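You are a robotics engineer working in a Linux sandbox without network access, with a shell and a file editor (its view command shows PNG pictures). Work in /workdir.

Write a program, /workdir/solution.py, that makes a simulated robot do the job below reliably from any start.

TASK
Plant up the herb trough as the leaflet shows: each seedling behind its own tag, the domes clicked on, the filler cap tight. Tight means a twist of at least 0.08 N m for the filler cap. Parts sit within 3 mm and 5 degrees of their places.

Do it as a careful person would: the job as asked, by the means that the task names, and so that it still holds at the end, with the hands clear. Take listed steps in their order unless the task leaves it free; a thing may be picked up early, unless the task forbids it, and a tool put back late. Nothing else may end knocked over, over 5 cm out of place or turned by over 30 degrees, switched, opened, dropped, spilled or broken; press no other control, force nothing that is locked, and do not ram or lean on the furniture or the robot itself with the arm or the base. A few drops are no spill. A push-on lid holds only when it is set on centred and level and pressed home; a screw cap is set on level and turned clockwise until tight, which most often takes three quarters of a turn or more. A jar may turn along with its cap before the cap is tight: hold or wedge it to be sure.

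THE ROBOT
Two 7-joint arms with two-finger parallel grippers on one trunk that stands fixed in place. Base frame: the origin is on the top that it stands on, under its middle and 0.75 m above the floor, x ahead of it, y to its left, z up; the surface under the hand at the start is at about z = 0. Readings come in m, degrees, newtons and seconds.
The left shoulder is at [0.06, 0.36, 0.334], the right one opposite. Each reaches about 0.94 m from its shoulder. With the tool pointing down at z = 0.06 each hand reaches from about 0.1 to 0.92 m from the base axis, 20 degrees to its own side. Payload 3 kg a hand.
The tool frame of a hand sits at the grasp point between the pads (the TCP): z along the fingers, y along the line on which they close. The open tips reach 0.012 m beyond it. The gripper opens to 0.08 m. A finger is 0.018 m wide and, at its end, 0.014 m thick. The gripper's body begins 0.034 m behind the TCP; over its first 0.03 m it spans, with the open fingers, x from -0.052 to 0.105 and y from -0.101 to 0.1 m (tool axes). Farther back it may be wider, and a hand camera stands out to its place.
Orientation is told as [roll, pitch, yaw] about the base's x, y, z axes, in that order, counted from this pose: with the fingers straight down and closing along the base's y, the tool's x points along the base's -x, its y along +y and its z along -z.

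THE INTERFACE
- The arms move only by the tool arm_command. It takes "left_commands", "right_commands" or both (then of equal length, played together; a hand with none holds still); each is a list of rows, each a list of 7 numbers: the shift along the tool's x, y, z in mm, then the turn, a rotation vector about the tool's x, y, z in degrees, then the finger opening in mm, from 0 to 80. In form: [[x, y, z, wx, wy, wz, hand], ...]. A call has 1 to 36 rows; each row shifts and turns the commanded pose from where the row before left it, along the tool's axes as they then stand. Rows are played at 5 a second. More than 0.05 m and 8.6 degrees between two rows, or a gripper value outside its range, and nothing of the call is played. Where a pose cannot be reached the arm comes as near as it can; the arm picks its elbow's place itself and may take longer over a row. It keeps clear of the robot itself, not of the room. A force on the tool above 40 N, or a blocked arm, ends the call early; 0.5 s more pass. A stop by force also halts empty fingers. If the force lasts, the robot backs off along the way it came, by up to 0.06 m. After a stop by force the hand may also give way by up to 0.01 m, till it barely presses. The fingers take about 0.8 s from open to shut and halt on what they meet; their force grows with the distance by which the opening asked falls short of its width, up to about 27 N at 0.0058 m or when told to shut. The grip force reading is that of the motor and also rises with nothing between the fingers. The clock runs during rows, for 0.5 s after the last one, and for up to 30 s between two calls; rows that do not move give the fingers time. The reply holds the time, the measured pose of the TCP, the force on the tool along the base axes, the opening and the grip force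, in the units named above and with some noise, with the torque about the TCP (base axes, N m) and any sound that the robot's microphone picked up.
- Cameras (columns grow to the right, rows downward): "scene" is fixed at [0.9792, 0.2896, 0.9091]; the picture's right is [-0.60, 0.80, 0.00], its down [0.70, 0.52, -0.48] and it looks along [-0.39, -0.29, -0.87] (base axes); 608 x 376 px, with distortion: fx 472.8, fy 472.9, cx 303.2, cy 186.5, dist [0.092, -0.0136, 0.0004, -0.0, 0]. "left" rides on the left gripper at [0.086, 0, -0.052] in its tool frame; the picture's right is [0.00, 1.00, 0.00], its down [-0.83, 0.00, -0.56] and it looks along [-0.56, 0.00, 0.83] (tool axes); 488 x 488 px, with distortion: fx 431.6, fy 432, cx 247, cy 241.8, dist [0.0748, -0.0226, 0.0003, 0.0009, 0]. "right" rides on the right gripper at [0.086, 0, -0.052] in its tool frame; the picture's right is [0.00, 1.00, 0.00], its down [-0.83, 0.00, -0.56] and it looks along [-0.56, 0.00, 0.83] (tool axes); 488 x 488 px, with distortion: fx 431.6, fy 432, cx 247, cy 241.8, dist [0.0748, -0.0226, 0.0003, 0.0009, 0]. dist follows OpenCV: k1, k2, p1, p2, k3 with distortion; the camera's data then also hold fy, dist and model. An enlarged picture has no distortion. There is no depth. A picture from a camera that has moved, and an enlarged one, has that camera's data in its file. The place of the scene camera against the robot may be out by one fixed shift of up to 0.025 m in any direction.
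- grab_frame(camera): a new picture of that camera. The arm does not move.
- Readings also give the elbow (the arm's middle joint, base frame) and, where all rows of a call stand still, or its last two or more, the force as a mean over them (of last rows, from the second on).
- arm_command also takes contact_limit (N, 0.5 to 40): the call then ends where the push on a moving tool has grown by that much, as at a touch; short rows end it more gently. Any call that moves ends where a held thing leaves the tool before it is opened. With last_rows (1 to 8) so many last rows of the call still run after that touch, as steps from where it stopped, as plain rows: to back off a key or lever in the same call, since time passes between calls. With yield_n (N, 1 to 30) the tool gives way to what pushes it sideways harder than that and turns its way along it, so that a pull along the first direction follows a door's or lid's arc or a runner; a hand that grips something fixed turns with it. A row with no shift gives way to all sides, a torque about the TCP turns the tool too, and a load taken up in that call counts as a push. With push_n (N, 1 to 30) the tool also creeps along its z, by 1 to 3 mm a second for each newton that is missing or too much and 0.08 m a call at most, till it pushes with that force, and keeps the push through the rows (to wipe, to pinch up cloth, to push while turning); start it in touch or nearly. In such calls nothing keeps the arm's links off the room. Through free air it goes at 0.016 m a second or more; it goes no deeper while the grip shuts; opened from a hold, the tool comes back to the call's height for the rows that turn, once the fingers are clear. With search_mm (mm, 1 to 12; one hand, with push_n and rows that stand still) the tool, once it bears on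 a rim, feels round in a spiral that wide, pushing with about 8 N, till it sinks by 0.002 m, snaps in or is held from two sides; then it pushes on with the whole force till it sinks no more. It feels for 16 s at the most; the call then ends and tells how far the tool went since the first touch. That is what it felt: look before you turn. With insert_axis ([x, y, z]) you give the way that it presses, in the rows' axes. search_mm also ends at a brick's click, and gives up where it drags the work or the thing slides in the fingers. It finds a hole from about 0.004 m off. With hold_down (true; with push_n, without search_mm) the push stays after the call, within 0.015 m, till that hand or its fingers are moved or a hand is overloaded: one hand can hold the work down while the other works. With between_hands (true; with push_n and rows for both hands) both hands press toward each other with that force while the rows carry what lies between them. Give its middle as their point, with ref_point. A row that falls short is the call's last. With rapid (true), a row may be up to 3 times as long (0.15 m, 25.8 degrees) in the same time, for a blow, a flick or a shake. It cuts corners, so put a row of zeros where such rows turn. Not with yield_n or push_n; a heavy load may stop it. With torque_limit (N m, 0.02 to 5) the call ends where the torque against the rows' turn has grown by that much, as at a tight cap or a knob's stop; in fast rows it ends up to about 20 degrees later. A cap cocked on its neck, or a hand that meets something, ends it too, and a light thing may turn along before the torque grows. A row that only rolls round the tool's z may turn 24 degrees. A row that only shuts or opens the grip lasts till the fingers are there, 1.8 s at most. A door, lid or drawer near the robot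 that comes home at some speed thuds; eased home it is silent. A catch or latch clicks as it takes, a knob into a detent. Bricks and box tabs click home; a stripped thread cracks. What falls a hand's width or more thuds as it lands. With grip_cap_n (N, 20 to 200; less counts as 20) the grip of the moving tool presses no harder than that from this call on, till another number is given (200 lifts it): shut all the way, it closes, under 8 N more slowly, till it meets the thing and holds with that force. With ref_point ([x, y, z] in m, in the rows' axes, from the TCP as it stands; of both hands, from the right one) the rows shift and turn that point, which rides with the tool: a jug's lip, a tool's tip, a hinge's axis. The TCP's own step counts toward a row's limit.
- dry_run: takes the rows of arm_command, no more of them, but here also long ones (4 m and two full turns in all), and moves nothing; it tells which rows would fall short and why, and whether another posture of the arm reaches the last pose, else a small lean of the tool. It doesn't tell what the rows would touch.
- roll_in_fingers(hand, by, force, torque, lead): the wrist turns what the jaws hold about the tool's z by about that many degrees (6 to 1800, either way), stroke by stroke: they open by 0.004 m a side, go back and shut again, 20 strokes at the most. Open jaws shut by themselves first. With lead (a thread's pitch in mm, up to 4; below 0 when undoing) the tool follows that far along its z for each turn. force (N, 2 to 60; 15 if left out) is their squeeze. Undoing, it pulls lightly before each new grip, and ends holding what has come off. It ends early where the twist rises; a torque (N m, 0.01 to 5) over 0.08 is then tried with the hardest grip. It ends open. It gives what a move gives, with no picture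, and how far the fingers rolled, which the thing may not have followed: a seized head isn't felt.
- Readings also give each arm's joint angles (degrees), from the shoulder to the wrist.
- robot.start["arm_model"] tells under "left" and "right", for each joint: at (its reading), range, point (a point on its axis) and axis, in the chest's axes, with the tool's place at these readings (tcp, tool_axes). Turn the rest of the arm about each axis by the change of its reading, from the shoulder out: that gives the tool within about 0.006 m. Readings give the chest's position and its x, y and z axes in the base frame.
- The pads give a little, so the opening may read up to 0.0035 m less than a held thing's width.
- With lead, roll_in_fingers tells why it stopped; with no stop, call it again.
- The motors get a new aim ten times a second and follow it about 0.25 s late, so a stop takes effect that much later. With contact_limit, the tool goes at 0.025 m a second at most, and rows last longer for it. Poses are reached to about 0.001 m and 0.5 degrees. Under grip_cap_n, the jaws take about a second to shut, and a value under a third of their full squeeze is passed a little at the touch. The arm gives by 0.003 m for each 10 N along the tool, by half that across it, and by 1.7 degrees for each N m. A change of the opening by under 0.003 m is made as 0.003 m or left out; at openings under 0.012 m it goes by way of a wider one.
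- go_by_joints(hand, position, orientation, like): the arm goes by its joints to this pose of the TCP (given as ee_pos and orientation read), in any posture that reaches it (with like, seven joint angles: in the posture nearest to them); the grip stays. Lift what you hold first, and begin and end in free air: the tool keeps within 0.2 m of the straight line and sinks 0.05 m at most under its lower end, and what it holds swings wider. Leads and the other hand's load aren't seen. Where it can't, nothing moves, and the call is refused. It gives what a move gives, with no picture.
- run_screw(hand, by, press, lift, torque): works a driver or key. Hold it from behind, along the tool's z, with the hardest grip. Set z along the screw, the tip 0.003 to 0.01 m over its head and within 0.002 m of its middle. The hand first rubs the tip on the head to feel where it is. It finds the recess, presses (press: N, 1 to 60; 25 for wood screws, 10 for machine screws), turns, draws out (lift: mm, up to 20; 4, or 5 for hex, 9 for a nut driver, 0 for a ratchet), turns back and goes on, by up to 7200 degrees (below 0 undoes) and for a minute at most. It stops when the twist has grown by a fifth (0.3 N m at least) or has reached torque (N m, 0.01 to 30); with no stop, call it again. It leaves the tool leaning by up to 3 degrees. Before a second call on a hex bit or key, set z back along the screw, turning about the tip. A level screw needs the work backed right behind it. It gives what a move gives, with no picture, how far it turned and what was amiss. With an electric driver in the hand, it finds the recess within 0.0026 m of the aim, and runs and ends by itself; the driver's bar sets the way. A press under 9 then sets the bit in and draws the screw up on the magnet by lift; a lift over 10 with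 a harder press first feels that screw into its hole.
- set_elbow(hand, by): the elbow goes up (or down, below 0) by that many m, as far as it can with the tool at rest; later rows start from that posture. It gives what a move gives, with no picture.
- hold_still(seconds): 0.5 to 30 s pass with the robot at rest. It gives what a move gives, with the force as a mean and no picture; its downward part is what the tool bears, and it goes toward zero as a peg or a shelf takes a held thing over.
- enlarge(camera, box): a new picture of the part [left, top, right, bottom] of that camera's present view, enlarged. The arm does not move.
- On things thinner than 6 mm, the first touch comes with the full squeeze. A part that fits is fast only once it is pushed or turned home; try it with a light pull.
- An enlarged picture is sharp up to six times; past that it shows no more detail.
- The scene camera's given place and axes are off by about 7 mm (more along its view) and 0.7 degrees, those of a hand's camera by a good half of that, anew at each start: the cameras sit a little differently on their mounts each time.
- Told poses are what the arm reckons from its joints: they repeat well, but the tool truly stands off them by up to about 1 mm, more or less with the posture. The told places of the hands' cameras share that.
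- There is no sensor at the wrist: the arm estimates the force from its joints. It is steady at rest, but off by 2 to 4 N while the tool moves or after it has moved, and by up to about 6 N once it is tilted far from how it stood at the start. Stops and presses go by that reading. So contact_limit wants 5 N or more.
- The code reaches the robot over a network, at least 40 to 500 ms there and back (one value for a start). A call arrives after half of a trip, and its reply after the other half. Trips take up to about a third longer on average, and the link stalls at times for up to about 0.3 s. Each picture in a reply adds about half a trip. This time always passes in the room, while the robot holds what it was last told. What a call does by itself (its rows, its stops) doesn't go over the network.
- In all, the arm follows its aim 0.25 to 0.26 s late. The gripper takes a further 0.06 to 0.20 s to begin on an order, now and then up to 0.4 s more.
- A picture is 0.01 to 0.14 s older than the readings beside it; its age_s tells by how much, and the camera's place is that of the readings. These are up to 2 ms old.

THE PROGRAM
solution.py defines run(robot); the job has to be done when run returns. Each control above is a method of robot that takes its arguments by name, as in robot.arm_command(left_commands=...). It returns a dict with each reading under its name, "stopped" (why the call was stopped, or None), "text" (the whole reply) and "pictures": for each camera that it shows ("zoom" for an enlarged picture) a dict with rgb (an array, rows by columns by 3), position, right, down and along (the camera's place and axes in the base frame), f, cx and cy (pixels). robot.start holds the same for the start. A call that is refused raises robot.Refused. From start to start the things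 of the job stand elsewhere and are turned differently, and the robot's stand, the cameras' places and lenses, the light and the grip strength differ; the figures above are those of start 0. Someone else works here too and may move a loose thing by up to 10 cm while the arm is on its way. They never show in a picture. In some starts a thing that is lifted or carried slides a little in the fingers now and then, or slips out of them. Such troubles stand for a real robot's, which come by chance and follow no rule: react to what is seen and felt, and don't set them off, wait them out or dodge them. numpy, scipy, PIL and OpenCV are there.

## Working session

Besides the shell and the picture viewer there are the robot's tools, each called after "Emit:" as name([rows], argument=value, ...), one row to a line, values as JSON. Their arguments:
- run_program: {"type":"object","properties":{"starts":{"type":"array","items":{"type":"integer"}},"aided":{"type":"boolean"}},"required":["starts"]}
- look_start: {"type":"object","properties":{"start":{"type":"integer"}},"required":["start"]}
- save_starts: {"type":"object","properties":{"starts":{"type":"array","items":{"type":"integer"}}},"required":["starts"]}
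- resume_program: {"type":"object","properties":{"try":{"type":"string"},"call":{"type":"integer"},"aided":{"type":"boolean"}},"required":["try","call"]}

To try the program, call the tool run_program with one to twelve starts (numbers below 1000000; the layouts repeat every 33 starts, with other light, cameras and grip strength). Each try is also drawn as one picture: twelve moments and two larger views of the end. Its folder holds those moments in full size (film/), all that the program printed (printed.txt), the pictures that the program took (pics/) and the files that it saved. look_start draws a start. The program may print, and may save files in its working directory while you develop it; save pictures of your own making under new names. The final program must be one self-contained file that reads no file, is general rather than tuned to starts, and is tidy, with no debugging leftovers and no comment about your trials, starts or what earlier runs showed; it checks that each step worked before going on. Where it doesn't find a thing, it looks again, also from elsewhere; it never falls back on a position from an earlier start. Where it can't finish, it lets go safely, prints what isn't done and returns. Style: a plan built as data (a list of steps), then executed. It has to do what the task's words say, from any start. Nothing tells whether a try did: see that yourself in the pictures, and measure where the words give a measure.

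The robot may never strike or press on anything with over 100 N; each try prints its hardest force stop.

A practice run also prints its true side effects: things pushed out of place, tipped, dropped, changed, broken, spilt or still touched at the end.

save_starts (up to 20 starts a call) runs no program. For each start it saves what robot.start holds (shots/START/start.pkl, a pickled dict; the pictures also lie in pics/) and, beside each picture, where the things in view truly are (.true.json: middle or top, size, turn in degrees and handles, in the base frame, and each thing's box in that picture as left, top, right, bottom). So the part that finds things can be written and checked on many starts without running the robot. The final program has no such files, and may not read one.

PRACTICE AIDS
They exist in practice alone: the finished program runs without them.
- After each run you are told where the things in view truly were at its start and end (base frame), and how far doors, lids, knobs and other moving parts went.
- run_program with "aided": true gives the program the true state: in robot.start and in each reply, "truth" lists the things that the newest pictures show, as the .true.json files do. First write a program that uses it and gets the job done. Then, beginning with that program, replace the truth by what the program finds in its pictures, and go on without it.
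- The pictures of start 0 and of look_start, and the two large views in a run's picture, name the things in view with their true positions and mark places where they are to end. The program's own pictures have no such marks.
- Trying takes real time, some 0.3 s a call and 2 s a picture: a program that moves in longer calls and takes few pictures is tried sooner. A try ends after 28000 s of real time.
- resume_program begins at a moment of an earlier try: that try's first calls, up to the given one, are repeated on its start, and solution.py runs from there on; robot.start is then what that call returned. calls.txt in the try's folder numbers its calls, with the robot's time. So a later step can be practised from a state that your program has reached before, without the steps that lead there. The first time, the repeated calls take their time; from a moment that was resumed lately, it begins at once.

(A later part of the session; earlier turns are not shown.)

```bash
cd /workdir && cat src/c_vision.py
```

```text
# ---------------------------------------------------------------- pictures

def camera_pose(picture):
    pose = shift(*(1000 * np.asarray(picture["position"])))
    axes = np.column_stack([picture["right"], picture["down"], picture["along"]])
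    pose[:3, :3] = Rotation.from_matrix(axes).as_matrix()
    return pose


def sampled(image, pixels):
    """The image's values at a table of pixel positions."""
    return cv2.remap(image, pixels.astype(np.float32), None, cv2.INTER_LINEAR,
                     borderMode=cv2.BORDER_REPLICATE)


class View:
    """One picture of a hand camera."""

    def __init__(self, picture, trim, fingers):
        self.picture, self.fingers = picture, fingers
        self.rgb = picture["rgb"].astype(np.float32) + 12
        self.log = np.log(self.rgb)
        self.told = camera_pose(picture)
        self.pose = self.told @ trim
        self.eye = self.pose[:3, 3]
        self.slopes = {}

    def project(self, points, camera=None):
        local = carry(inv(self.pose if camera is None else camera), points)
        x, y = np.clip(local[:, :2] / np.maximum(local[:, 2:], 1.0), -9, 9).T
        lens = self.picture
        k1, k2, p1, p2, k3 = lens.get("dist", np.zeros(5))
        r2 = np.minimum(x * x + y * y, 1.0)
        bulge = 1 + r2 * (k1 + r2 * (k2 + r2 * k3)) + 2 * p1 * y + 2 * p2 * x
        return np.c_[lens["cx"] + lens["f"] * (x * bulge + p2 * r2),
                     lens["cy"] + lens.get("fy", lens["f"]) * (y * bulge + p1 * r2)]

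    def onto(self, pixels, height):
        """The points at that height which show at these pixels."""
        lens = self.picture
        flat = (np.reshape(pixels, (-1, 1, 2)) - (lens["cx"], lens["cy"])) / lens["f"]
        flat = cv2.undistortPoints(flat, np.eye(3), lens.get("dist"))[:, 0]
        lines = np.c_[flat, np.ones(len(flat))] @ self.pose[:3, :3].T
        return self.eye + lines * (height - self.eye[2]) / np.minimum(lines[:, 2:], -0.05)

    @cached_property
    def colours(self):
        """Each pixel's paint values; the wood's yellow tells how washed out the picture is."""
        soft = cv2.GaussianBlur(self.log, (0, 0), 0.8)
        hues, light = soft[..., ::2] - soft[..., 1:2], soft.mean(axis=2)
        vividness = np.clip(np.percentile(hues[..., 1], 15) / -0.4, 0.7, 1.1)
        return np.dstack([hues / vividness, light - np.median(light)])

    def painted(self, paint):
        """1 where the picture has that paint, else 0."""
        return cv2.inRange(self.colours, *np.array(PAINTS[paint], float)) & 1

    def scale(self, point):
        """Pixels for each mm at that point."""
        return self.picture["f"] / max(carry(inv(self.pose), point)[2], 60.0)

    def off_axis(self, point):
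        x, y, z = carry(inv(self.pose), point)
        return heading((z, np.hypot(x, y)))

    def shows(self, points, others=()):
        """Which points lie in the picture, hidden neither by the fingers nor by other things."""
        pixels = self.project(points)
        free = ((pixels > 4) & (pixels < np.array(self.rgb.shape[1::-1]) - 5)).all(axis=1)
        for finger in self.fingers:
            free &= finger.entry(self.eye, points, 0.0) > 0
        for other in others:
            back = inv(other.pose)
            eye, local = carry(back, self.eye), carry(back, points)
            lines = (local - eye) / norm(local - eye, axis=1, keepdims=True)
            near = norm(np.cross(lines, other.shape.middle - eye), axis=1) < other.shape.radius
            for solid in other.shape.solids if near.any() else ():
                free[near] &= solid.entry(eye, local[near], 1.5) > -5
        return free

    def bare(self, points, radius):
        """Which points on the ground have nothing but plain wood within that radius."""
        plain = self.painted("wood") & (np.hypot(*self.slope(2)).max(axis=2) < 0.16)
        plain[[0, -1]] = plain[:, [0, -1]] = 0
        rooms = sampled(cv2.distanceTransform(plain, cv2.DIST_L2, 3), self.project(points)[None])[0]
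        return rooms * self.eye[2] / self.picture["f"] > radius

    def slope(self, blur):
        """Steps of the log colours across columns and rows, at that blur."""
        if blur not in self.slopes:
            soft = cv2.GaussianBlur(self.log, (0, 0), blur) * 2.5 * np.hypot(blur, 1)
            self.slopes[blur] = [np.gradient(soft, axis=a).astype(np.float32) for a in (1, 0)]
        return self.slopes[blur]


class Outline:
    """Points along the edges that a shape at some pose should show in a view."""

    def __init__(self, view, shape, pose, others):
        self.view, self.scale = view, view.scale(carry(pose, shape.middle))
        loops = list(shape.marks)
        for solid in shape.solids:
            if solid.tint is not None:
                pixels = view.project(carry(pose, solid.points)).astype(np.float32)
                rim = cv2.convexHull(pixels, returnPoints=False).ravel()
                loops.append(Loop(solid.points[rim], solid.tint, owner=solid))
        spacing = np.clip(shape.radius * self.scale / 22, 2.0, 7.0)
        parts = [self.along(shape, pose, spacing / (3 if loop.tint is MINT else 1), loop)
                 for loop in loops]
        points, normals, tints, doubts = (np.concatenate(column) for column in zip(*parts))
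        shown = view.shows(carry(pose, points), others)
        self.seen = float(shown.sum() / max(len(shown), 1))
        self.points, self.normals, self.tints = points[shown], normals[shown], tints[shown]
        self.doubts = doubts[shown]
        self.pixels = view.project(carry(pose, self.points))
        self.found, self.contrast = self.pixels, np.zeros(len(self.points))

    def along(self, shape, pose, spacing, loop):
        """Points on a loop, with outward normals, tints and the width of wall seen beside them."""
        def project(points):
            return self.view.project(carry(pose, points))

        pixels = project(loop.points)
        sides = np.roll(pixels, -1, axis=0) - pixels
        edges = np.roll(loop.points, -1, axis=0) - loop.points
        lengths = np.minimum(norm(sides, axis=1), 2 * self.scale * norm(edges, axis=1)) + 1e-6
        stations = np.interp(np.arange(spacing / 2, lengths.sum(), spacing),
                             np.r_[0, lengths.cumsum()], np.arange(len(pixels) + 1))
        index = stations.astype(int)
        points = loop.points[index] + (stations - index)[:, None] * edges[index]
        ahead = project(points + 1e-3 * edges[index]) - project(points)
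        sense = np.sign(np.sum(pixels[:, 0] * sides[:, 1] - pixels[:, 1] * sides[:, 0]))
        normals = sense * ahead[:, ::-1] * (1, -1) / (norm(ahead, axis=1, keepdims=True) + 1e-12)
        wall = project(points - (0, 0, loop.wall)) - project(points)
        doubts = np.sum(wall * normals, axis=1).clip(0, None) / self.scale + 0.4 * (loop.tint is GLASS)
        eye, free = carry(inv(pose), self.view.eye), np.ones(len(points), bool)
        for solid in shape.solids:
            if solid is not loop.owner:
                entry = solid.entry(eye, points, -0.2)
                free &= np.isinf(entry) if solid.tint is loop.tint else entry > 0
        return points[free], normals[free], np.tile(loop.tint, (free.sum(), 1, 1)), doubts[free]

    def slide(self, reach):
        """Matches the outline as a whole, at its best shift within that many mm."""
        if len(self.points) < 8:
            return 0.0
        blur = int(np.ceil(reach * self.scale / 9))
        steps = np.arange(-9, 10) * reach * self.scale / 9
        shifts = np.array([s for s in itertools.product(steps, steps) if norm(s) <= steps[-1]])
        drops = 0
        for slope, normal in zip(self.view.slope(blur), self.normals.T):
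            values = sampled(slope, self.pixels[:, None] + shifts)
            drops = drops - values @ (self.tints * normal[:, None, None]).swapaxes(1, 2)
        merits = np.tanh(2 * np.maximum(drops[..., 0], drops[..., 1])).clip(-0.3, None).mean(axis=0)
        self.found = self.pixels + shifts[merits.argmax()]
        self.contrast = np.ones(len(self.points))
        return float(merits.max())

    def snap(self, reach):
        """Matches each point to the best edge within that many mm across the outline."""
        reach = max(2.0, reach * self.scale)
        across = np.arange(-2 * int(reach + 4), 2 * int(reach + 4) + 1) / 2
        grid = self.pixels[:, None] + across[:, None] * self.normals[:, None]
        sideways = (self.normals[:, ::-1] * (1, -1))[:, None]
        colours = sum(sampled(self.view.rgb, grid + k * sideways) for k in (-1, 0, 1))
        slopes = gaussian_filter1d(colours, 2, axis=1, order=1) / colours.mean(1, keepdims=True)
        drops = (-7 * slopes @ self.tints.swapaxes(1, 2)).max(axis=2)
        before, here, after = drops[:, :-2], drops[:, 1:-1], drops[:, 2:]
        across = across[1:-1]
        peaks = (here > before) & (here >= after) & (here > 0) & (abs(across) <= reach)
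        merits = peaks * np.tanh(2 * here) * np.exp(-(across / reach) ** 2)
        best = np.arange(len(here)), merits.argmax(axis=1)
        bend = np.minimum(before - 2 * here + after, -1e-6)
        offsets = np.where(peaks, across + (before - after) / bend / 4, 0)[best]
        self.found = self.pixels + offsets[:, None] * self.normals
        self.contrast = (peaks * here)[best]

    def misses(self, pose, camera=None):
        """How far each point lies from its match, in mm."""
        pixels = self.view.project(carry(pose, self.points), camera)
        return np.sum((pixels - self.found) * self.normals, axis=1) / self.scale

    def weights(self, misses, reach):
        """Weak and stray matches count less, and one outline counts like a dozen measurements."""
        trust = np.clip(self.contrast / 0.4, 0, 1) ** 2
        trust = trust / (1 + (misses / max(reach / 3, 0.6 / self.scale)) ** 2)
        return np.sqrt(trust * 12 / max(len(trust), 60)) / (0.1 + 0.15 / self.scale + self.doubts / 2)

    def agreement(self, pose, camera=None):
        """The share of the outline that lies on a clear edge, with all its sides counted alike."""
        close = abs(self.misses(pose, camera)) < 0.4 + 0.7 / self.scale + self.doubts
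        sides = np.round(np.arctan2(*self.normals.T) * 4 / np.pi).astype(int) % 8
        shares = 1 / (np.bincount(sides)[sides] + len(sides) / 10)
        return float(np.average(close * np.clip(self.contrast / 0.2 - 0.6, 0, 1), weights=shares))


def leeway(position, angle, axes=np.eye(4), pivot=(0, 0, 0)):
    """Weighs a pose's change: how far its pivot may be off along and about each of the axes."""
    sigmas = np.r_[np.broadcast_to(position, 3), np.broadcast_to(angle, 3)]
    lever = np.eye(6)
    lever[:3, 3:] = np.radians(np.cross(np.eye(3), pivot)).T
    return np.kron(np.eye(2), axes[:3, :3].T) @ lever / sigmas[:, None]


def descend(misses, weights, prior, start, rounds=4):
    """Robust Gauss-Newton steps on misses(x), with x drawn toward zero by the prior."""
    x = np.array(start, float)
    for _ in range(rounds):
        now = misses(x)
        rates = np.column_stack([(misses(x + 0.01 * e) - now) / 0.01 for e in np.eye(len(x))])
        w = weights(now)
        x -= np.linalg.lstsq(np.vstack([rates * w[:, None], prior]), np.r_[now * w, prior @ x],
                             rcond=None)[0]
    return x


@dataclass
class Sighting:
    shape: Shape
    pose: np.ndarray
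    outline: Outline
    score: float = 0.0


def score_of(sighting):
    return sighting.score


def fit(view, shape, guess, prior, others=(), reach=0.0):
    """The pose near the guess at which the shape's edges lie best on those in the picture."""
    x, pose = np.zeros(6), guess
    for match, span_mm in [(Outline.slide, reach)] * bool(reach) + [
            (Outline.snap, mm) for mm in (3.0, 2.0, 1.2, 0.8)]:
        outline = Outline(view, shape, pose, others)
        if len(outline.points) < 8:
            return Sighting(shape, guess, outline)
        match(outline, span_mm)
        loose = 9 * span_mm if match is Outline.slide else span_mm
        x = descend(lambda step: outline.misses(nudged(guess, step)),
                    lambda misses: outline.weights(misses, loose), prior, x, 3)
        pose = nudged(guess, x)
    return Sighting(shape, pose, outline, outline.agreement(pose))


def fit_afresh(view, shape, guess, prior, others, reach):
    """The best fit from several depths, for a guess that may be well off."""
    ray = (guess[:3, 3] - view.eye) / norm(guess[:3, 3] - view.eye)
    depths = (0, -9, 9) if shape.radius > 100 else (0,)
    roughs = [fit(view, shape, shift(*depth * ray) @ guess, prior, others, reach) for depth in depths]
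    return max((fit(view, shape, rough.pose, prior, others) for rough in roughs), key=score_of)


def camera_trim(sightings):
    """The camera's offset from its told place, and the pose, that best explain the sightings."""
    outlines, first = [sighting.outline for sighting in sightings], sightings[0].pose
    cuts = np.cumsum([len(outline.points) for outline in outlines])[:-1]

    def misses(x):
        return np.concatenate([outline.misses(nudged(first, x[:6]),
                                              outline.view.told @ nudged(np.eye(4), x[6:]))
                               for outline in outlines])

    def weights(values):
        return np.concatenate([outline.weights(part, reach)
                               for outline, part in zip(outlines, np.split(values, cuts))])

    x, prior = np.zeros(12), np.diag(1 / np.array([30] * 6 + [4, 4, 8] + [0.5] * 3))
    for reach in (100, 3, 1):
        x = descend(misses, weights, prior, x)
    pose, trim = nudged(first, x[:6]), nudged(np.eye(4), x[6:])
    if min(outline.agreement(pose, outline.view.told @ trim) for outline in outlines) < 0.55:
        raise Trouble("the views of the deck do not agree")
    return trim, pose


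# ---------------------------------------------------------------- finding things

FLOOR = 5.0  # height of the trays' floors above the table
GRID = box(range(300, 760, 20), range(-700, 700, 20), (FLOOR,))


def aloft(shape, pose):
    """Whether a thing rests on other things rather than on the ground."""
    return shape is DECK or shape.lowest(pose) > 17


def over_trough(point, trough):
    return trough is not None and all(abs(carry(inv(trough), point)[:2]) < (145, 60))


def rested(shape, pose):
    """The pose set straight if it nearly is, and moved until the thing touches the ground."""
    if aloft(shape, pose):
        return pose
    return shape.laid(upright(pose) if tilt_of(pose) < 10 else pose, FLOOR * (shape is not TROUGH))


def resting_leeway(shape, pose):
    """How a loose thing may be placed, given the way in which it rests."""
    if shape is TROUGH:
        return leeway((15, 15, 3), (0.1, 0.1, 10))
    if aloft(shape, pose):
        return leeway(20, 8)
    if tilt_of(pose) > 45:
        return leeway((15, 15, 4), (0.5, 7, 15), turn(z=heading(pose[:, 2])))
    return leeway((15, 15, 0.15 if RACK.solids[0] in shape.solids else 3), (0.7, 0.7, 10))


def oblong_guesses(view, kind, base):
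    """Poses at that height which put a corner of the thing on a corner of an area of its paint."""
    scale = view.picture["f"] / (view.eye[2] - base - kind.level)
    mask = cv2.morphologyEx(view.painted(kind.paint), cv2.MORPH_OPEN, np.ones((3, 3)))
    mask = cv2.morphologyEx(mask, cv2.MORPH_CLOSE, np.ones((5, 5)))
    half = kind.shape.corners.max(axis=0)
    for contour in cv2.findContours(mask, cv2.RETR_EXTERNAL, cv2.CHAIN_APPROX_SIMPLE)[0]:
        if cv2.contourArea(cv2.convexHull(contour)) < 6000 * scale ** 2:
            continue
        corners = view.onto(cv2.approxPolyDP(contour, 3, True), base + kind.level)
        guesses = []
        for a, b in zip(corners, np.roll(corners, -1, axis=0)):
            for quarter in range(4) if norm(b - a) > 60 else ():
                along, across = half[quarter % 2], half[1 - quarter % 2]
                guesses += [(kind.shape, shift(*end[:2], base) @ turn(z=heading(b - a))
                             @ shift(way * along, across) @ turn(z=90 * quarter))
                            for end, way in ((a, 1), (b, -1))]
        yield guesses


def patches(view, kind):
    """The pixels at the most striking patches of the kind's paint."""
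    size = kind.patch * view.picture["f"] / (view.eye[2] - kind.level)
    mask = view.painted(kind.paint).astype(np.float32)
    bumps = cv2.GaussianBlur(mask, (0, 0), 0.7 * size) - cv2.GaussianBlur(mask, (0, 0), 1.6 * size)
    peaks = np.argwhere((bumps > 0.03) & (bumps == cv2.dilate(bumps, np.ones((int(2 * size),) * 2))))
    edges = cv2.GaussianBlur(np.hypot(*view.slope(2)).max(axis=2), (0, 0), size)
    return [peak[::-1] for peak in sorted(map(tuple, peaks),
                                          key=lambda peak: -bumps[peak] * edges[peak] ** 2)[:10]]


def rests_on_ground(kind):
    """The shapes and poses in which a small thing may stand or lie on the table."""
    shape = kind.shape
    lying = [(shape, shape.laid(turn(z=yaw) @ shape.fallen, FLOOR)) for yaw in range(0, 360, 20)]
    if kind.standing:
        return [(kind.standing, shift(z=6) @ turn(z=yaw)) for yaw in range(0, 180, 15)] + lying
    return [(shape, shift(z=FLOOR))] + lying


def rests_on_deck(kind):
    """Likewise for a thing that has fallen on the trough, where it may lean or sit in a hole."""
    shape = kind.shape
    yaws = range(0, 180, 20) if kind.standing else (0,)
    return [(shape, shift(z=DECK_LEVEL + up) @ turn(z=yaw)) for up in (-38, -10, 5) for yaw in yaws
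            ] + [(shape, shape.laid(turn(z=yaw) @ turn(x=tilt), DECK_LEVEL + up))
                 for tilt, up in ((25, -10), (55, 0), (85, 5)) for yaw in range(0, 360, 20)]


def patch_guesses(view, kind, others, trough):
    """For each patch of the thing's paint, the ways in which it could rest there."""
    def possible(shape, pose):
        if aloft(shape, pose):
            return over_trough(kind.mark(pose), trough)
        return shape is not kind.standing or all(apart(pose, rack.pose) < 15 for rack in racks)

    racks = [other for other in others if other.shape is RACK and other.kind is kind]
    for pixel in patches(view, kind):
        for rests in (rests_on_ground, rests_on_deck):
            guesses = []
            for shape, rest in rests(kind):
                mark = view.onto(pixel, kind.mark(rest)[2])
                pose = shift(*(mark[0] - kind.mark(rest))) @ rest
                if possible(shape, pose) and view.shows(mark, others)[0]:
                    guesses.append((shape, pose))
            yield guesses


def clash(sighting, kind, other):
    """Whether a known thing takes up the place of a new sighting."""
    if other.shape is RACK and other.kind is kind:
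        return False
    if aloft(sighting.shape, sighting.pose) and (other.state == "seated" or other.shape is TROUGH):
        return other.kind.patch and norm(kind.mark(sighting.pose) - other.kind.mark(other.pose)) < 20
    for a, b in ((sighting, other), (other, sighting)):
        middle = carry(inv(b.pose) @ a.pose, a.shape.middle) - b.shape.middle
        if np.all(abs(middle) < b.shape.corners.max(axis=0) - b.shape.middle + 4):
            return sighting.shape is not TROUGH or other.state != "seated"
    return False


def paint_share(sighting, kind):
    """How much of the part that should bear the kind's paint does so."""
    view = sighting.outline.view
    pixels = view.project(carry(sighting.pose, sighting.shape.solids[0].points))
    area = np.zeros(view.rgb.shape[:2], np.uint8)
    cv2.fillConvexPoly(area, cv2.convexHull(pixels.round().astype(np.int32)), 1)
    return float((area & view.painted(kind.paint)).sum() / max(area.sum(), 1))


def credit(sighting, kind):
    """How much speaks for a new sighting; 0 if it is not to be believed."""
    outline, paint = sighting.outline, paint_share(sighting, kind)
    clear = outline.normals[outline.contrast > 0.2]
    cornered = np.linalg.eigvalsh(clear.T @ clear)[0] > (1.5 if kind.standing else 4)
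    if not kind.patch:
        seen, painted = (0.1, 0.1) if kind.shape is LEAFLET else (0.45, 0.04)
    else:
        seen = 0.55 if sighting.score > 0.9 else 0.75
        painted = 0.01 if kind.shape is SEEDLING and tilt_of(sighting.pose) > 45 else 0.1
    if sighting.score < 0.62 or outline.seen < seen or paint < painted or not cornered:
        return 0.0
    return sighting.score + 0.3 * outline.seen + 0.5 * np.sqrt(paint)


def search(view, kind, others, trough=None):
    """Believable sightings of that kind in a picture taken from above, with their credit.

    Given the trough's pose, the thing is looked for on top of that as well.
    """
    def promise(guess):
        outline = Outline(view, *guess, ())
        return outline.slide(reach) * min(1.0, 0.5 + outline.seen)

    if kind.patch:
        reach, groups = 9.0, list(patch_guesses(view, kind, others, trough))
        if kind.shape is SEEDLING and trough is not None:
            groups += patch_guesses(view, PLUG, others, trough)
    else:
        bases = (0,) if kind.shape is not DECK else (20,) if trough is None else (20, DECK_LEVEL + 5)
        reach, groups = 14.0, [group for base in bases for group in oblong_guesses(view, kind, base)]
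    found = []
    for guesses in groups:
        tries = []
        for shape, pose in sorted(guesses, key=promise)[-3:]:
            pose = fit(view, shape, pose, resting_leeway(shape, pose), others, reach).pose
            tries.append(fit(view, shape, pose, resting_leeway(shape, pose), others))
        found += [(credit(sighting, kind), kind, sighting) for sighting in tries]
    return [entry for entry in found if entry[0]]


class Scene:
    """What is known of the things on the table."""

    def __init__(self):
        self.things = [Thing(kind, kind.shape) for kind in KINDS.values()
                       for _ in range(len(HOLES) if kind.name in ("pot", "dome") else 1)]
        self.trough, self.deck, self.leaflet = self.things[:3]
        self.sites = []  # where things were found; the table reaches at least that far
        self.bare = np.zeros(len(GRID), bool)  # where the ground has been seen to be flat

    def known(self, *but):
        return [thing for thing in self.things if thing.pose is not None and thing not in but]

    def missing(self):
        return [thing for thing in self.things if thing.pose is None]

    def obstacles(self, *but):
        return np.vstack([np.empty((0, 3))] + [carry(thing.pose, thing.shape.skin)
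                                               for thing in self.known(*but)])

    def put(self, thing, pose):
        """Notes a thing's pose; the seated deck takes along all that is seated."""
        if thing is self.deck and thing.state == "seated":
            for rider in self.known(thing):
                if rider.state == "seated" or rider is self.trough:
                    rider.pose = pose @ inv(thing.pose) @ rider.pose
        thing.pose = pose

    def vacate(self, thing):
        """Notes the rack that a tag leaves behind as it is picked up."""
        if thing.shape is thing.kind.standing:
            self.things.append(Thing(thing.kind, RACK, thing.pose, "fixed"))
            thing.shape = thing.kind.shape

    def free_spots(self, thing):
        """Places on bare ground, well apart, where the thing could be put; the roomiest first."""
        hull = cv2.convexHull(np.float32(self.sites))
        around = self.obstacles(thing)
        rooms = [((norm((around - spot)[:, :2], axis=1) - around[:, 2] / 3).min(), *spot)
                 for spot in GRID[self.bare] if cv2.pointPolygonTest(hull, spot[:2], False) > 0]
        spots = []
        for room, *spot in sorted(rooms, reverse=True):
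            if room > 30 and all(apart(shift(*spot), other) > 55 for other in [thing.pose, *spots]):
                spots.append(shift(*spot))
        return sorted(spots[:14], key=lambda spot: apart(spot, thing.pose) > 330)[:6]

    def follow(self, view, thing):
        """Looks for a thing where it was last seen."""
        if thing.state == "held":
            return fit_afresh(view, thing.shape, thing.pose, leeway(2, 1.5), (), reach=6)
        guess = rested(thing.shape, thing.pose)
        return fit_afresh(view, thing.shape, guess, resting_leeway(thing.shape, guess),
                          self.known(thing), reach=14)

    def take_in(self, *views):
        """Checks on the loose things in these pictures, finds missing and moved ones, and gives
        all that it saw."""
        loose = [thing for thing in self.known(self.leaflet) if thing.state == "loose"]
        seen, gone = set(), set()
        for view in views:
            self.bare |= view.bare(GRID, 38)
            for thing in loose:
                sighting = self.follow(view, thing)
                if (thing.kind.patch or sighting.outline.seen > 0.75) and credit(sighting, thing.kind):
                    thing.pose = sighting.pose
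                    seen.add(thing)
                elif sighting.outline.seen > 0.75:
                    gone.add(thing)
        unsure = [thing for thing in loose if thing not in seen and (
            thing in gone or thing.kind.patch and any(apart(thing.pose, view.pose) < 300
                                                      for view in views))]
        for small in (False, True):
            wanted = [thing for thing in self.missing() + unsure if bool(thing.kind.patch) == small]
            seen |= self.find(views, wanted, gone - seen)
        for thing, view in itertools.product(gone - seen, views):
            if thing.pose is not None and view.off_axis(thing.pose[:3, 3]) < 20:
                thing.pose = None
        return seen

    def find(self, views, wanted, gone):
        """Gives new sightings to the wanted things, of which some have left their places."""
        def doubt(thing):
            return 0 if thing.pose is None else 1 if thing in gone else apart(thing.pose, sighting.pose)

        entries, found = [], set()
        for kind, view in itertools.product(KINDS.values(), views):
            if any(thing.kind is kind for thing in wanted):
                lost = any(thing.kind is kind for thing in [*self.missing(), *gone])
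                entries += search(view, kind, self.known(*gone), self.trough.pose if lost else None)
        for _, kind, sighting in sorted(entries, key=lambda entry: -entry[0]):
            thing = min((thing for thing in wanted if thing.kind is kind and thing not in found),
                        key=doubt, default=None)
            if thing and doubt(thing) < 130 and not any(
                    clash(sighting, kind, other) for other in self.known(thing, *(gone - found))):
                thing.shape, thing.pose = sighting.shape, sighting.pose
                found.add(thing)
                self.sites.append(thing.pose[:2, 3])
        return found
```

```bash
cd /workdir && cat src/d_arm.py
```

```text
# ---------------------------------------------------------------- arms

WRIST_MIDDLE = {"left": -45.0, "right": 45.0}
WRIST_SWING = 150.0
STRETCH = (235.0, 712.0)  # least and greatest distance from the shoulder to the wrist
GIVE = 0.45  # mm that the arm gives for each newton along the tool
BODY = ([(-21, -103, -110), (21, 103, -34)], [(-52, -18, -110), (-28, 18, -45)],
        [(21, -22, -110), (112, 22, -48)], [(85, -22, -48), (106, 22, -40)],
        [(-65, -65, -290), (65, 65, -110)])  # boxes round the gripper, the camera and the wrist
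BODY_CORNERS = np.vstack([box(*np.transpose(each)) for each in BODY])


def finger_points(width, side, margin):
    y = np.array([-margin, 14 + margin, 25 + margin]) + width / 2
    return np.vstack([box((-9 - margin, 9 + margin), side * y[:2], (12 + margin,)),
                      box((-11 - margin, 11 + margin), side * y[::2], (-22, -34))])


def hand_boxes(width):
    """Low and high corners of boxes round the fingers and the hand's body (tool frame)."""
    y = width / 2
    fingers = [np.sort([(-9, side * y, top), (9, side * (y + thick), bottom)], axis=0)
               for side in (-1, 1) for thick, top, bottom in ((14, 12, -6), (19, -6, -14),
                                                              (25, -14, -34))]
    return [*fingers, *BODY]


def clearance(pose, boxes, obstacles):
    """Least distance from these boxes of a hand at that pose to the obstacles, up to 30 mm."""
    points = carry(inv(pose), obstacles)
    points = points[np.all((points > np.min(boxes, axis=(0, 1)) - 30)
                           & (points < np.max(boxes, axis=(0, 1)) + 30), axis=1)]
    gaps = [np.maximum(low - points, points - high) for low, high in np.array(boxes)]
    return min((norm(gap.clip(0, None), axis=1) + gap.max(axis=1).clip(None, 0)).min(initial=30.0)
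               for gap in gaps)


class Arm:
    """One arm with its gripper and camera."""

    def __init__(self, robot, side):
        self.robot, self.side = robot, side
        self.read(robot.start)
        self.opening = 80.0
        self.shoulder = 1000 * np.add(robot.start["chest position"],
                                      robot.start["arm_model"][side]["point"][0])
        self.rest = shift(400, 1.55 * self.shoulder[1], 360) @ DOWN
        self.mount = inv(self.pose) @ camera_pose(robot.start["pictures"][side])
        self.trim = None  # how the camera truly sits against its told place
        self.load, self.grasp = None, None  # the held thing, and its pose in the tool frame
        self.hold, self.origin = None, None  # how it is held, and where it may be put back

    def read(self, reply):
        roll, pitch, yaw = reply[self.side + "_orientation"]
        self.pose = (shift(*(1000 * np.array(reply[self.side + "_ee_pos"])))
                     @ turn(z=yaw) @ turn(y=pitch) @ turn(x=roll) @ DOWN)
        self.force = np.array(reply[self.side + "_contact_force"])
        self.width = 1000 * reply[self.side + "_grip_width"]
        self.stopped = reply["stopped"] or ""
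        self.text = reply["text"]

    def fingers(self, margin):
        return [Solid(carry(self.pose, finger_points(self.width, side, margin))) for side in (-1, 1)]

    def look(self, *other_fingers):
        picture = self.robot.grab_frame(camera=self.side)["pictures"][self.side]
        self.pose = camera_pose(picture) @ inv(self.mount)
        if self.load:
            self.load.pose = self.pose @ self.grasp
        margin, trim = (7.0, np.eye(4)) if self.trim is None else (0.7, self.trim)
        return View(picture, trim, [*self.fingers(margin), *other_fingers])

    def azimuth(self, pose):
        return heading(pose[:3, 3] - self.shoulder)

    def facing(self, place, yaw, pitch, distance):
        """The tool pose from which the camera looks at that place."""
        tool = turn(z=yaw) @ turn(y=pitch) @ DOWN
        return shift(*(place[:3, 3] - carry(tool @ self.mount, [0, 0, distance]))) @ tool

    def wrist(self, pose):
        """Where the wrist's middle joint is."""
        axis, homeward = pose[:3, 2], (self.shoulder - pose[:3, 3]) * (1, 1, 0)
        aside = homeward - (homeward @ axis) * axis
        return carry(pose, [0, 0, -207]) + 88 * aside / norm(aside)

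    def wrist_turn(self, pose):
        """Roughly how far the last joint stands from the middle of its range."""
        return wrapped(yaw_of(pose @ DOWN) - self.azimuth(pose) - WRIST_MIDDLE[self.side])

    def strain(self, pose):
        """0 for a pose that is easy to reach, 1 or more at the arm's limits."""
        to_shoulder = self.shoulder - carry(pose, [0, 0, -207])
        along = to_shoulder @ pose[:3, 2]
        stretch = np.hypot(along, norm(to_shoulder - along * pose[:3, 2]) - 88)
        return max(abs(2 * (stretch - STRETCH[0]) / np.ptp(STRETCH) - 1) ** 4,
                   (self.wrist_turn(pose) / WRIST_SWING) ** 2)

    def between(self, start, goal, step, ease=False):
        """Poses on the way to the goal, turning the way round that the wrist allows."""
        leans = [lean_and_yaw(pose @ DOWN)[0] for pose in (start, goal)]
        yaws = [self.wrist_turn(pose) + self.azimuth(pose) + WRIST_MIDDLE[self.side]
                for pose in (start, goal)]
        way = goal[:3, 3] - start[:3, 3]
        angle = abs(yaws[1] - yaws[0]) + norm(leans[1] - leans[0])
        rows = max(norm(way) / step, angle / min(8.0, step), 1e-3)
        shares = np.linspace(0, 1, int(np.ceil(rows * (np.pi / 2 if ease else 1))) + 1)[1:]
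        if ease:
            shares = (1 - np.cos(np.pi * shares)) / 2
        return [shift(*(start[:3, 3] + s * way)) @ turn(*(leans[0] + s * (leans[1] - leans[0])))
                @ turn(z=yaws[0] + s * (yaws[1] - yaws[0])) @ DOWN for s in shares]

    def route(self, goals, step, ease=False):
        """Poses through the goals; the last lies whole mm and half degrees away, as the arm moves."""
        last = goals[-1]
        whole = np.r_[(last - self.pose)[:3, 3].round(), (2 * turn_of(last @ inv(self.pose))).round() / 2]
        poses = [self.pose]
        for goal in [*goals[:-1], nudged(self.pose, whole)]:
            poses += self.between(poses[-1], goal, step, ease)
        return poses[1:]

    def commands(self, start, poses):
        steps = [inv(a) @ b for a, b in zip([start, *poses], poses)]
        rows = [[*map(float, step[:3, 3]), *map(float, turn_of(step)), self.opening] for step in steps]
        return {self.side + "_commands": rows}

    def can_reach(self, *goals):
        poses = [self.pose]
        for goal in goals:
            poses += self.between(poses[-1], goal, 40.0)[::-3][::-1]
        return "fall short" not in self.robot.dry_run(**self.commands(self.pose, poses[1:]))["text"]

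    def play(self, poses, **options):
        """Goes through these poses, until something stops the arm."""
        poses = [self.pose, *poses]
        for first in range(0, len(poses) - 1, 36):
            commands = self.commands(poses[first], poses[first + 1:first + 37])
            self.read(self.robot.arm_command(**commands, **options))
            if self.stopped:
                break

    def move(self, *goals):
        """Moves through free air."""
        for _ in range(2):
            route = self.route(goals, 30.0 if self.load else 45.0, ease=True)
            self.play(route + route[-1:])
            goals, off = goals[-1:], inv(self.pose) @ goals[-1]
            if self.stopped or norm(off[:3, 3]) > 20 or norm(turn_of(off)) > 6:
                raise Trouble(self.stopped or f"the {self.side} hand fell short of its goal")
            if norm(off[:3, 3]) < 5 and norm(turn_of(off)) < 2:
                break

    def lower(self, goal, step, limit):
        """Moves slowly, and tells whether a push of so many newtons ended the move."""
        self.play(self.route([goal], step), contact_limit=limit)
        return bool(self.stopped)

    def jiggle(self, reach, swing, force):
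        """Presses lightly while circling and twisting a little, so that a part finds its way in."""
        shares = np.linspace(0, 1, 36)
        sizes = np.minimum(1.3 * shares, 5 * (1 - shares))
        self.play([self.pose @ shift(size * reach * np.cos(angle), size * reach * np.sin(angle))
                   @ turn(z=size * swing * np.sin(0.6 * angle))
                   for size, angle in zip(sizes, 7 * np.pi * shares)], push_n=force)

    def roll(self, **options):
        """Turns what is held in the fingers, and gives the angle."""
        reply = self.robot.roll_in_fingers(hand=self.side, **options)
        self.read(reply)
        self.opening = min(self.width, 80.0)
        return reply["fingers rolled"]

    def grip(self, opening):
        self.opening = float(opening)
        self.play([self.pose] * 3)
        if self.stopped:
            self.play([self.pose] * 3)

    def pinch(self, width):
        """Closes lightly on a soft thing of that width.

        The jaws squeeze hard if asked for much less than the width, and make small changes only
        by chance, so they are asked for a little less again and again until they bear on it.
        """
        for less in np.linspace(0.85, 2.0, 9):
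            for self.opening in (width + 3.0, float(width - less)):
                self.play([self.pose])
            if width - 4.5 < self.width < width - 1.1:
                self.grip(self.width + 0.6)
                if width - 4.5 < self.width < width - 1.0:
                    break
```

```bash
cd /workdir && sed -n 1,340p src/e_job.py
```

```text
# ---------------------------------------------------------------- the job

@dataclass(frozen=True)
class Hold:
    """A way of taking a part between the fingers."""
    at: tuple  # the point on the part down to which the fingertips reach
    openings: tuple  # of the fingers, as they come and as they let go
    widths: tuple  # least and greatest opening that is read while the part is held
    leans: tuple = (0,)  # the tool's tilts on the part, about the line on which the fingers close
    spins: tuple = ()  # the tool's yaws on the part; none for a round part, which takes any
    bite: float = 7.0  # how far leaning fingers reach past the part's axis

    def tool(self, spin, lean):
        """The tool's pose on the part."""
        rise = self.bite * np.cos(np.radians(lean)) + 9 * abs(np.sin(np.radians(lean)))
        return (shift(*self.at) @ shift(z=rise) @ turn(z=spin) @ turn(y=lean)
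                @ shift(z=12 - self.bite) @ DOWN)


@dataclass(frozen=True)
class Handling:
    """How a sort of part is taken and set in."""
    fasten: object  # the Job method that takes it the last stretch into its seat
    depth: float  # how far it sinks past what stands around its seat
    play: float  # how far off its foot may be as it enters
    fitting: Hold  # for setting it in
    shifting: tuple = ()  # holds for moving it to a better place
    passing: Hold = None  # for picking it up fallen and passing it to the other hand


@dataclass(frozen=True)
class Step:
    """One part to be fitted."""
    part: str
    seat: tuple  # where it belongs: on the deck, or for the deck on the trough
    handling: Handling


@dataclass
class Grip:
    """A chosen way of taking a thing."""
    arm: Arm
    thing: Thing
    hold: Hold
    grasp: np.ndarray  # the thing's pose in the tool frame


LOOKOUTS = (  # rounds of the survey: the camera's distance and slant, and the places to look at
    (500, 0, ((500, -140), (390, -330), (520, -450), (470, 110), (510, 290))),
    (500, 0, ((270, -420), (640, -300), (380, -130), (620, -80))),
    (400, -20, ((590, 120), (590, 300), (420, 200), (560, 440))),
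    (400, -20, ((520, -620), (550, -400), (550, -200), (550, -10))),
    (500, 0, ((300, 100), (300, 350), (660, 200), (660, -500))),
)
CALIBRATION_VIEWS = ((0, 55, 260), (75, 0, 230), (-75, 0, 230), (0, 20, 340))  # yaw, pitch, distance
SLANTS = (0, -10, 10, -20, 20, -30, 30, -40, -55)
ALL_ROUND = tuple(range(0, 360, 15))
BIASES = (0.0, 0.0, 1.3, -1.3)
ATTEMPTS = 7


class Job:
    def __init__(self, robot):
        self.robot, self.scene = robot, Scene()
        self.troubles = (Trouble, robot.Refused)
        self.arms = [Arm(robot, side) for side in ("left", "right")]
        self.shunned = []  # tool poses at which a grip has failed in this step

    # ---- getting about

    def travel(self, arm, goal):
        """Goes up, across at the lowest height that clears all things, and down to the goal."""
        boxes = hand_boxes(arm.opening if not arm.load else arm.width)
        if arm.load:
            corners = carry(arm.grasp, arm.load.shape.corners)
            boxes.append([corners.min(axis=0), corners.max(axis=0)])
        obstacles = self.scene.obstacles(arm.load)
        lowest = min(arm.pose[2, 3], goal[2, 3])
        for height in np.arange(lowest, max(lowest, 420) + 1, 15):
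            start, end = (at_height(pose, max(height, pose[2, 3])) for pose in (arm.pose, goal))
            if all(clearance(pose, boxes, obstacles) > 16
                   for pose in [start] + arm.between(start, end, 20.0)):
                break
        arm.move(start, end, goal)

    def call_on(self, arm):
        """Takes any other arm out of this one's way."""
        for other in self.arms:
            if other is not arm and apart(other.pose, other.rest) > 30:
                self.travel(other, other.rest)
        return arm

    def nearest_arm(self, pose):
        """The nearest arm; one with an empty hand and a calibrated camera is preferred."""
        return min(self.arms, key=lambda arm: (
            bool(arm.load), norm(pose[:3, 3] - arm.shoulder) + 200 * (arm.trim is None)))

    # ---- looking

    def view_from(self, arm, poses):
        """Takes a picture from the first of these poses that is clear and well within reach."""
        obstacles = self.scene.obstacles()
        pose = min(poses, key=lambda pose: (clearance(pose, hand_boxes(80), obstacles) < 25,
                                            max(arm.strain(pose), 0.82)))
        arm.opening = 80.0
        self.travel(self.call_on(arm), pose)
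        return arm.look()

    def view_from_above(self, place, distance, slant=0):
        arm, ground = self.nearest_arm(place), at_height(place, 0)
        pitch = tilt_of(arm.mount) + slant
        return self.view_from(arm, [
            arm.facing(ground, arm.azimuth(ground), pitch + more, distance + extra)
            for extra in (0, 60, 120) for more in SLANTS if slant + more >= -40])

    def survey(self, wanted):
        """Looks over the table, from more and more places, until these things are found."""
        for distance, slant, places in LOOKOUTS:
            if any(thing.pose is None for thing in wanted):
                self.scene.take_in(*[self.view_from_above(shift(*place), distance, slant)
                                     for place in places])

    def locate(self, thing):
        """Makes sure of a thing's place from straight above it; searches for it if it is gone."""
        for _ in range(3):
            self.survey([thing])
            last = thing.pose
            if last is None:
                break
            for distance, slant in ((310 + thing.shape.radius / 2, 0), (420, -20), (500, 0)):
                if thing in self.scene.take_in(self.view_from_above(last, distance, slant)):
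                    break
            else:
                thing.pose = None
            if thing.pose is not None and apart(thing.pose, last) < 30:
                return
        raise Trouble(f"the {thing.kind.name} is not to be seen")

    def locate_trough(self):
        """Makes sure of the trough's place; the side with the emblem faces away from the robot."""
        scene = self.scene
        if scene.deck.state == "seated":
            with suppress(Strayed):
                return self.sight_deck(self.view_from_above(scene.deck.pose, 340))
        self.locate(scene.trough)
        scene.trough.pose = shift(*scene.trough.pose[:2, 3]) @ turn(z=yaw_of(scene.trough.pose) % 180)
        if scene.deck.state == "seated":
            scene.put(scene.deck, scene.trough.pose @ shift(z=DECK_LEVEL))

    def calibrate(self, arm):
        """Finds how the camera sits on its mount, from views of the deck from several sides."""
        deck, sightings = self.scene.deck, []
        for yaw, pitch, distance in CALIBRATION_VIEWS:
            yaw += WRIST_MIDDLE[arm.side] / 3
            view = self.view_from(arm, [
                arm.facing(deck.pose, arm.azimuth(deck.pose) + share * yaw, max(pitch + slant, -15),
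                           distance) for slant in SLANTS for share in (1, 0.7, 0.4)])
            sightings.append(fit_afresh(view, DECK, deck.pose, leeway(15, 1),
                                        self.scene.known(deck, self.scene.trough), reach=16))
        sightings = [sighting for sighting in sightings if sighting.score > 0.7]
        if len(sightings) < 3:
            raise Trouble("the deck is not where it was")
        arm.trim, pose = camera_trim(sightings)
        self.scene.put(deck, pose)

    def sight_deck(self, view):
        """Refreshes the seated deck's place from a close view."""
        deck = self.scene.deck
        sighting = fit(view, DECK, deck.pose, leeway((3, 3, 0.4), (0.15, 0.15, 1.5)),
                       self.scene.known(deck, self.scene.trough), reach=7)
        if sighting.score < 0.5:
            raise Strayed("the trough is not where it was")
        self.scene.put(deck, sighting.pose)

    def sight_load(self, arm, view):
        """Refreshes how the held thing sits in the fingers.

        A small thing that hangs from them can only slide down; others may swing as well.
        """
        def fit_from(pose, slides, swing):
            pivot = arm.pose[:3, 3] - pose[:3, 3]
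            return fit(view, shape, pose, leeway(slides, (0.5, swing, 0.5), arm.pose, pivot))

        thing = arm.load
        hanging = thing.kind.patch and tilt_of(thing.pose) < 10
        shape = {SEEDLING: PINCHED, DOME: KNOB if hanging else DOME}.get(thing.shape, thing.shape)
        best = fit_from(thing.pose, (0.3, 0.7, 0.8), 0.4)
        if best.score < 0.85:
            swings = (0,) if hanging else both_ways(0, 4, 9, 15)
            slips = [shift(z=-drop) @ arm.pose @ turn(y=swing) @ arm.grasp
                     for drop in (-3, 0, 3, 6, 9) for swing in swings]
            slips.sort(key=lambda pose: Outline(view, shape, pose, ()).slide(1.5))
            slipped = max((fit_from(pose, (0.3, 0.5, 2), 0.4 + max(swings) / 10)
                           for pose in slips[-3:]), key=score_of)
            if slipped.score > best.score + 0.1 + swing_between(slipped.pose, best.pose) / 100:
                best = slipped
        leafless = hanging and best.score < 0.6 and paint_share(best, thing.kind) < 0.04
        if arm.width < 1 or (shape is PINCHED and (best.score < 0.35 or leafless)):
            on_deck = thing.kind.patch and over_trough(thing.pose[:3, 3], self.scene.trough.pose)
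            thing.pose = thing.shape.laid(thing.pose, DECK_LEVEL if on_deck else FLOOR)
            thing.state, arm.load = "loose", None
            raise Trouble(f"the {thing.kind.name} has slipped out of the fingers")
        if best.score > 0.35:
            thing.pose, arm.grasp = best.pose, inv(arm.pose) @ best.pose

    # ---- choosing a grip

    def merit(self, arm, tool, opening, around):
        """How well the arm can work at that pose among these obstacles; -inf if not at all."""
        strain = max(arm.strain(tool), arm.strain(shift(z=50) @ tool))
        lowest, tilt = carry(tool, BODY_CORNERS)[:, 2].min(), tilt_of(tool @ DOWN)
        failures = sum(apart(pose, tool) < 8 and norm(turn_of(inv(pose) @ tool)) < 20
                       for pose in self.shunned)
        if strain > 1.3 or tilt > 78 or lowest < 16 or arm.wrist(tool)[2] < 110 or failures > 1:
            return -np.inf
        room = min(clearance(pose, hand_boxes(opening), around)
                   for pose in (tool, tool @ shift(z=-25), tool @ shift(z=-55), shift(z=40) @ tool))
        if room < 0 or norm(around - arm.wrist(tool), axis=1).min() < 60:
            return -np.inf
        return (min(room, 4 + room / 5) - 3 * strain - 4 * failures - tilt / 15
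                - max(50 - lowest, 0) / 10 - norm(tool[:3, 3] - arm.shoulder) / 150)

    def approaches(self, arm, thing, pose, tools, opening):
        """Those of these tool poses on the thing that will do, as (merit, pose in the base frame)."""
        around = self.scene.obstacles(thing)
        around = around[norm(around - pose[:3, 3], axis=1) < 380]
        around = np.vstack([around, [0, 0, 0]])
        return [(self.merit(arm, pose @ tool, opening, around), pose @ tool) for tool in tools]

    def choose(self, thing, hold, targets=()):
        """A grip on the thing, and the pose at one of the targets to which that grip can take it."""
        options = []
        for arm, lean in itertools.product(self.arms, hold.leans):
            tools = [hold.tool(spin, lean) for spin in hold.spins or level_spins(thing.pose)]
            picks = self.approaches(arm, thing, thing.pose, tools, hold.openings[0])
            if arm.trim is None or max(merit for merit, _ in picks) == -np.inf:
                continue
            pairs = [] if targets else list(zip(picks, picks))
            for target in targets:
                tools = [hold.tool(spin, lean) for spin in hold.spins or level_spins(target)]
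                places = self.approaches(arm, thing, target, tools, hold.openings[1])
                pairs += zip(picks, places) if hold.spins else itertools.product(picks, places)
            options += [(a + b + min(a, b), arm, lean, pick, place)
                        for (a, pick), (b, place) in pairs if a + b > -np.inf]
        reached = {}
        for _, arm, lean, pick, place in sorted(options, key=lambda option: -option[0]):
            for tool in (pick, place):
                if id(tool) not in reached:
                    reached[id(tool)] = self.call_on(arm).can_reach(shift(z=70) @ tool, tool)
                if not reached[id(tool)]:
                    break
            else:
                if not hold.spins:
                    thing.pose = pick @ inv(hold.tool(0, lean))
                return Grip(arm, thing, hold, inv(pick) @ thing.pose), place @ inv(pick) @ thing.pose
        raise OutOfReach(f"the {thing.kind.name} is out of reach")

    # ---- picking and setting down

    def close_on(self, grip, *other_fingers):
        """Comes at the thing along the fingers, looking twice on the way, and takes it."""
        arm, thing, hold = grip.arm, grip.thing, grip.hold
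        self.shunned.append(thing.pose @ inv(grip.grasp))
        arm.opening = float(hold.openings[0])
        self.travel(arm, thing.pose @ inv(grip.grasp) @ shift(z=-55))
        for back in (24, 0):
            sighting = self.scene.follow(arm.look(*other_fingers), thing)
            if sighting.score > 0.5:
                thing.pose = settled(sighting, thing.pose, hold)
            elif thing.state == "loose":
                raise Trouble(f"the {thing.kind.name} is not where it was")
            goal = thing.pose @ inv(grip.grasp)
            x, y, z = carry(inv(goal), arm.pose[:3, 3])
            if np.hypot(x, y) > 2.5:
                arm.move(goal @ shift(z=z))
            if arm.lower(goal @ shift(z=-back), 4.0, 8):
                if carry(inv(goal), arm.pose[:3, 3])[2] < -5:
                    raise Trouble(f"the hand met something on its way to the {thing.kind.name}")
                arm.move(shift(z=1) @ arm.pose)
        if thing.shape is SEEDLING:
            arm.pinch(2 * SEEDLING.corners[:, 0].max())
        else:
            arm.grip(0)
        if not hold.widths[0] < arm.width < hold.widths[1]:
            arm.grip(hold.openings[0])
            raise Trouble(f"the fingers did not close on the {thing.kind.name}")
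        self.shunned.pop()
        self.scene.vacate(thing)
        arm.load, arm.hold, arm.origin, thing.state = thing, hold, thing.pose, "held"
        arm.grasp = shift(*carry(inv(arm.pose), goal[:3, 3]) * (1, 0, 1)) @ grip.grasp

    def pick(self, grip):
        arm = grip.arm
        self.close_on(grip)
        arm.lower(shift(z=22) @ arm.pose, 4.0, 30)
        arm.move(shift(z=23) @ arm.pose)
        self.sight_load(arm, arm.look())

    def let_go(self, arm, rise=60):
        """Opens the fingers and draws the hand straight up."""
        arm.grip(arm.hold.openings[1])
        arm.load.pose, arm.load.state, arm.load = arm.pose @ arm.grasp, "loose", None
        arm.move(shift(z=rise) @ arm.pose)

    def set_down(self, arm, target):
        """Puts the held thing on the ground at that pose."""
        self.travel(self.call_on(arm), shift(z=35) @ target @ inv(arm.grasp))
        for _ in range(2):
            self.sight_load(arm, arm.look())
            arm.move(shift(z=10) @ target @ inv(arm.grasp))
        arm.lower(shift(z=-FLOOR - 1) @ target @ inv(arm.grasp), 1.0, 6)
        self.let_go(arm, 80)

    def hand_over(self, giver, hold):
        """Offers the held thing to the other hand, which takes it in that hold."""
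        thing, taker = giver.load, next(arm for arm in self.arms if arm is not giver)
        side, angle = np.sign(giver.shoulder[1]), 180 - tilt_of(giver.grasp)
        meeting = shift(520, np.clip(giver.pose[1, 3], -180, 180), 250)
        self.travel(giver, meeting @ turn(x=-side * angle / 2) @ turn(z=-side * 90) @ DOWN)
        self.sight_load(giver, giver.look())
        tool = min((hold.tool(spin, 0) for spin in hold.spins or (90, -90)),
                   key=lambda tool: abs(yaw_of(thing.pose @ tool @ DOWN)))
        taker.opening = float(hold.openings[0])
        self.travel(taker, thing.pose @ tool @ shift(z=-130))
        if not hold.spins:
            thing.pose = thing.pose @ tool @ inv(hold.tool(0, 0))
            tool = hold.tool(0, 0)
        self.close_on(Grip(taker, thing, hold, inv(tool)), *giver.fingers(2.0))
        taker.origin, giver.load = None, None
        giver.grip(giver.hold.openings[0])
        giver.move(giver.pose @ shift(z=-90))
        self.sight_load(taker, taker.look())
        return self.call_on(taker)

    def best_turn(self, arm, targets):
        """One of the targets, turned about its axis as suits the hand that holds the thing."""
        tools = [turn(z=spin) @ inv(arm.grasp) for spin in ((0, 180) if arm.hold.spins else ALL_ROUND)]
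        places = [place for target in targets
```

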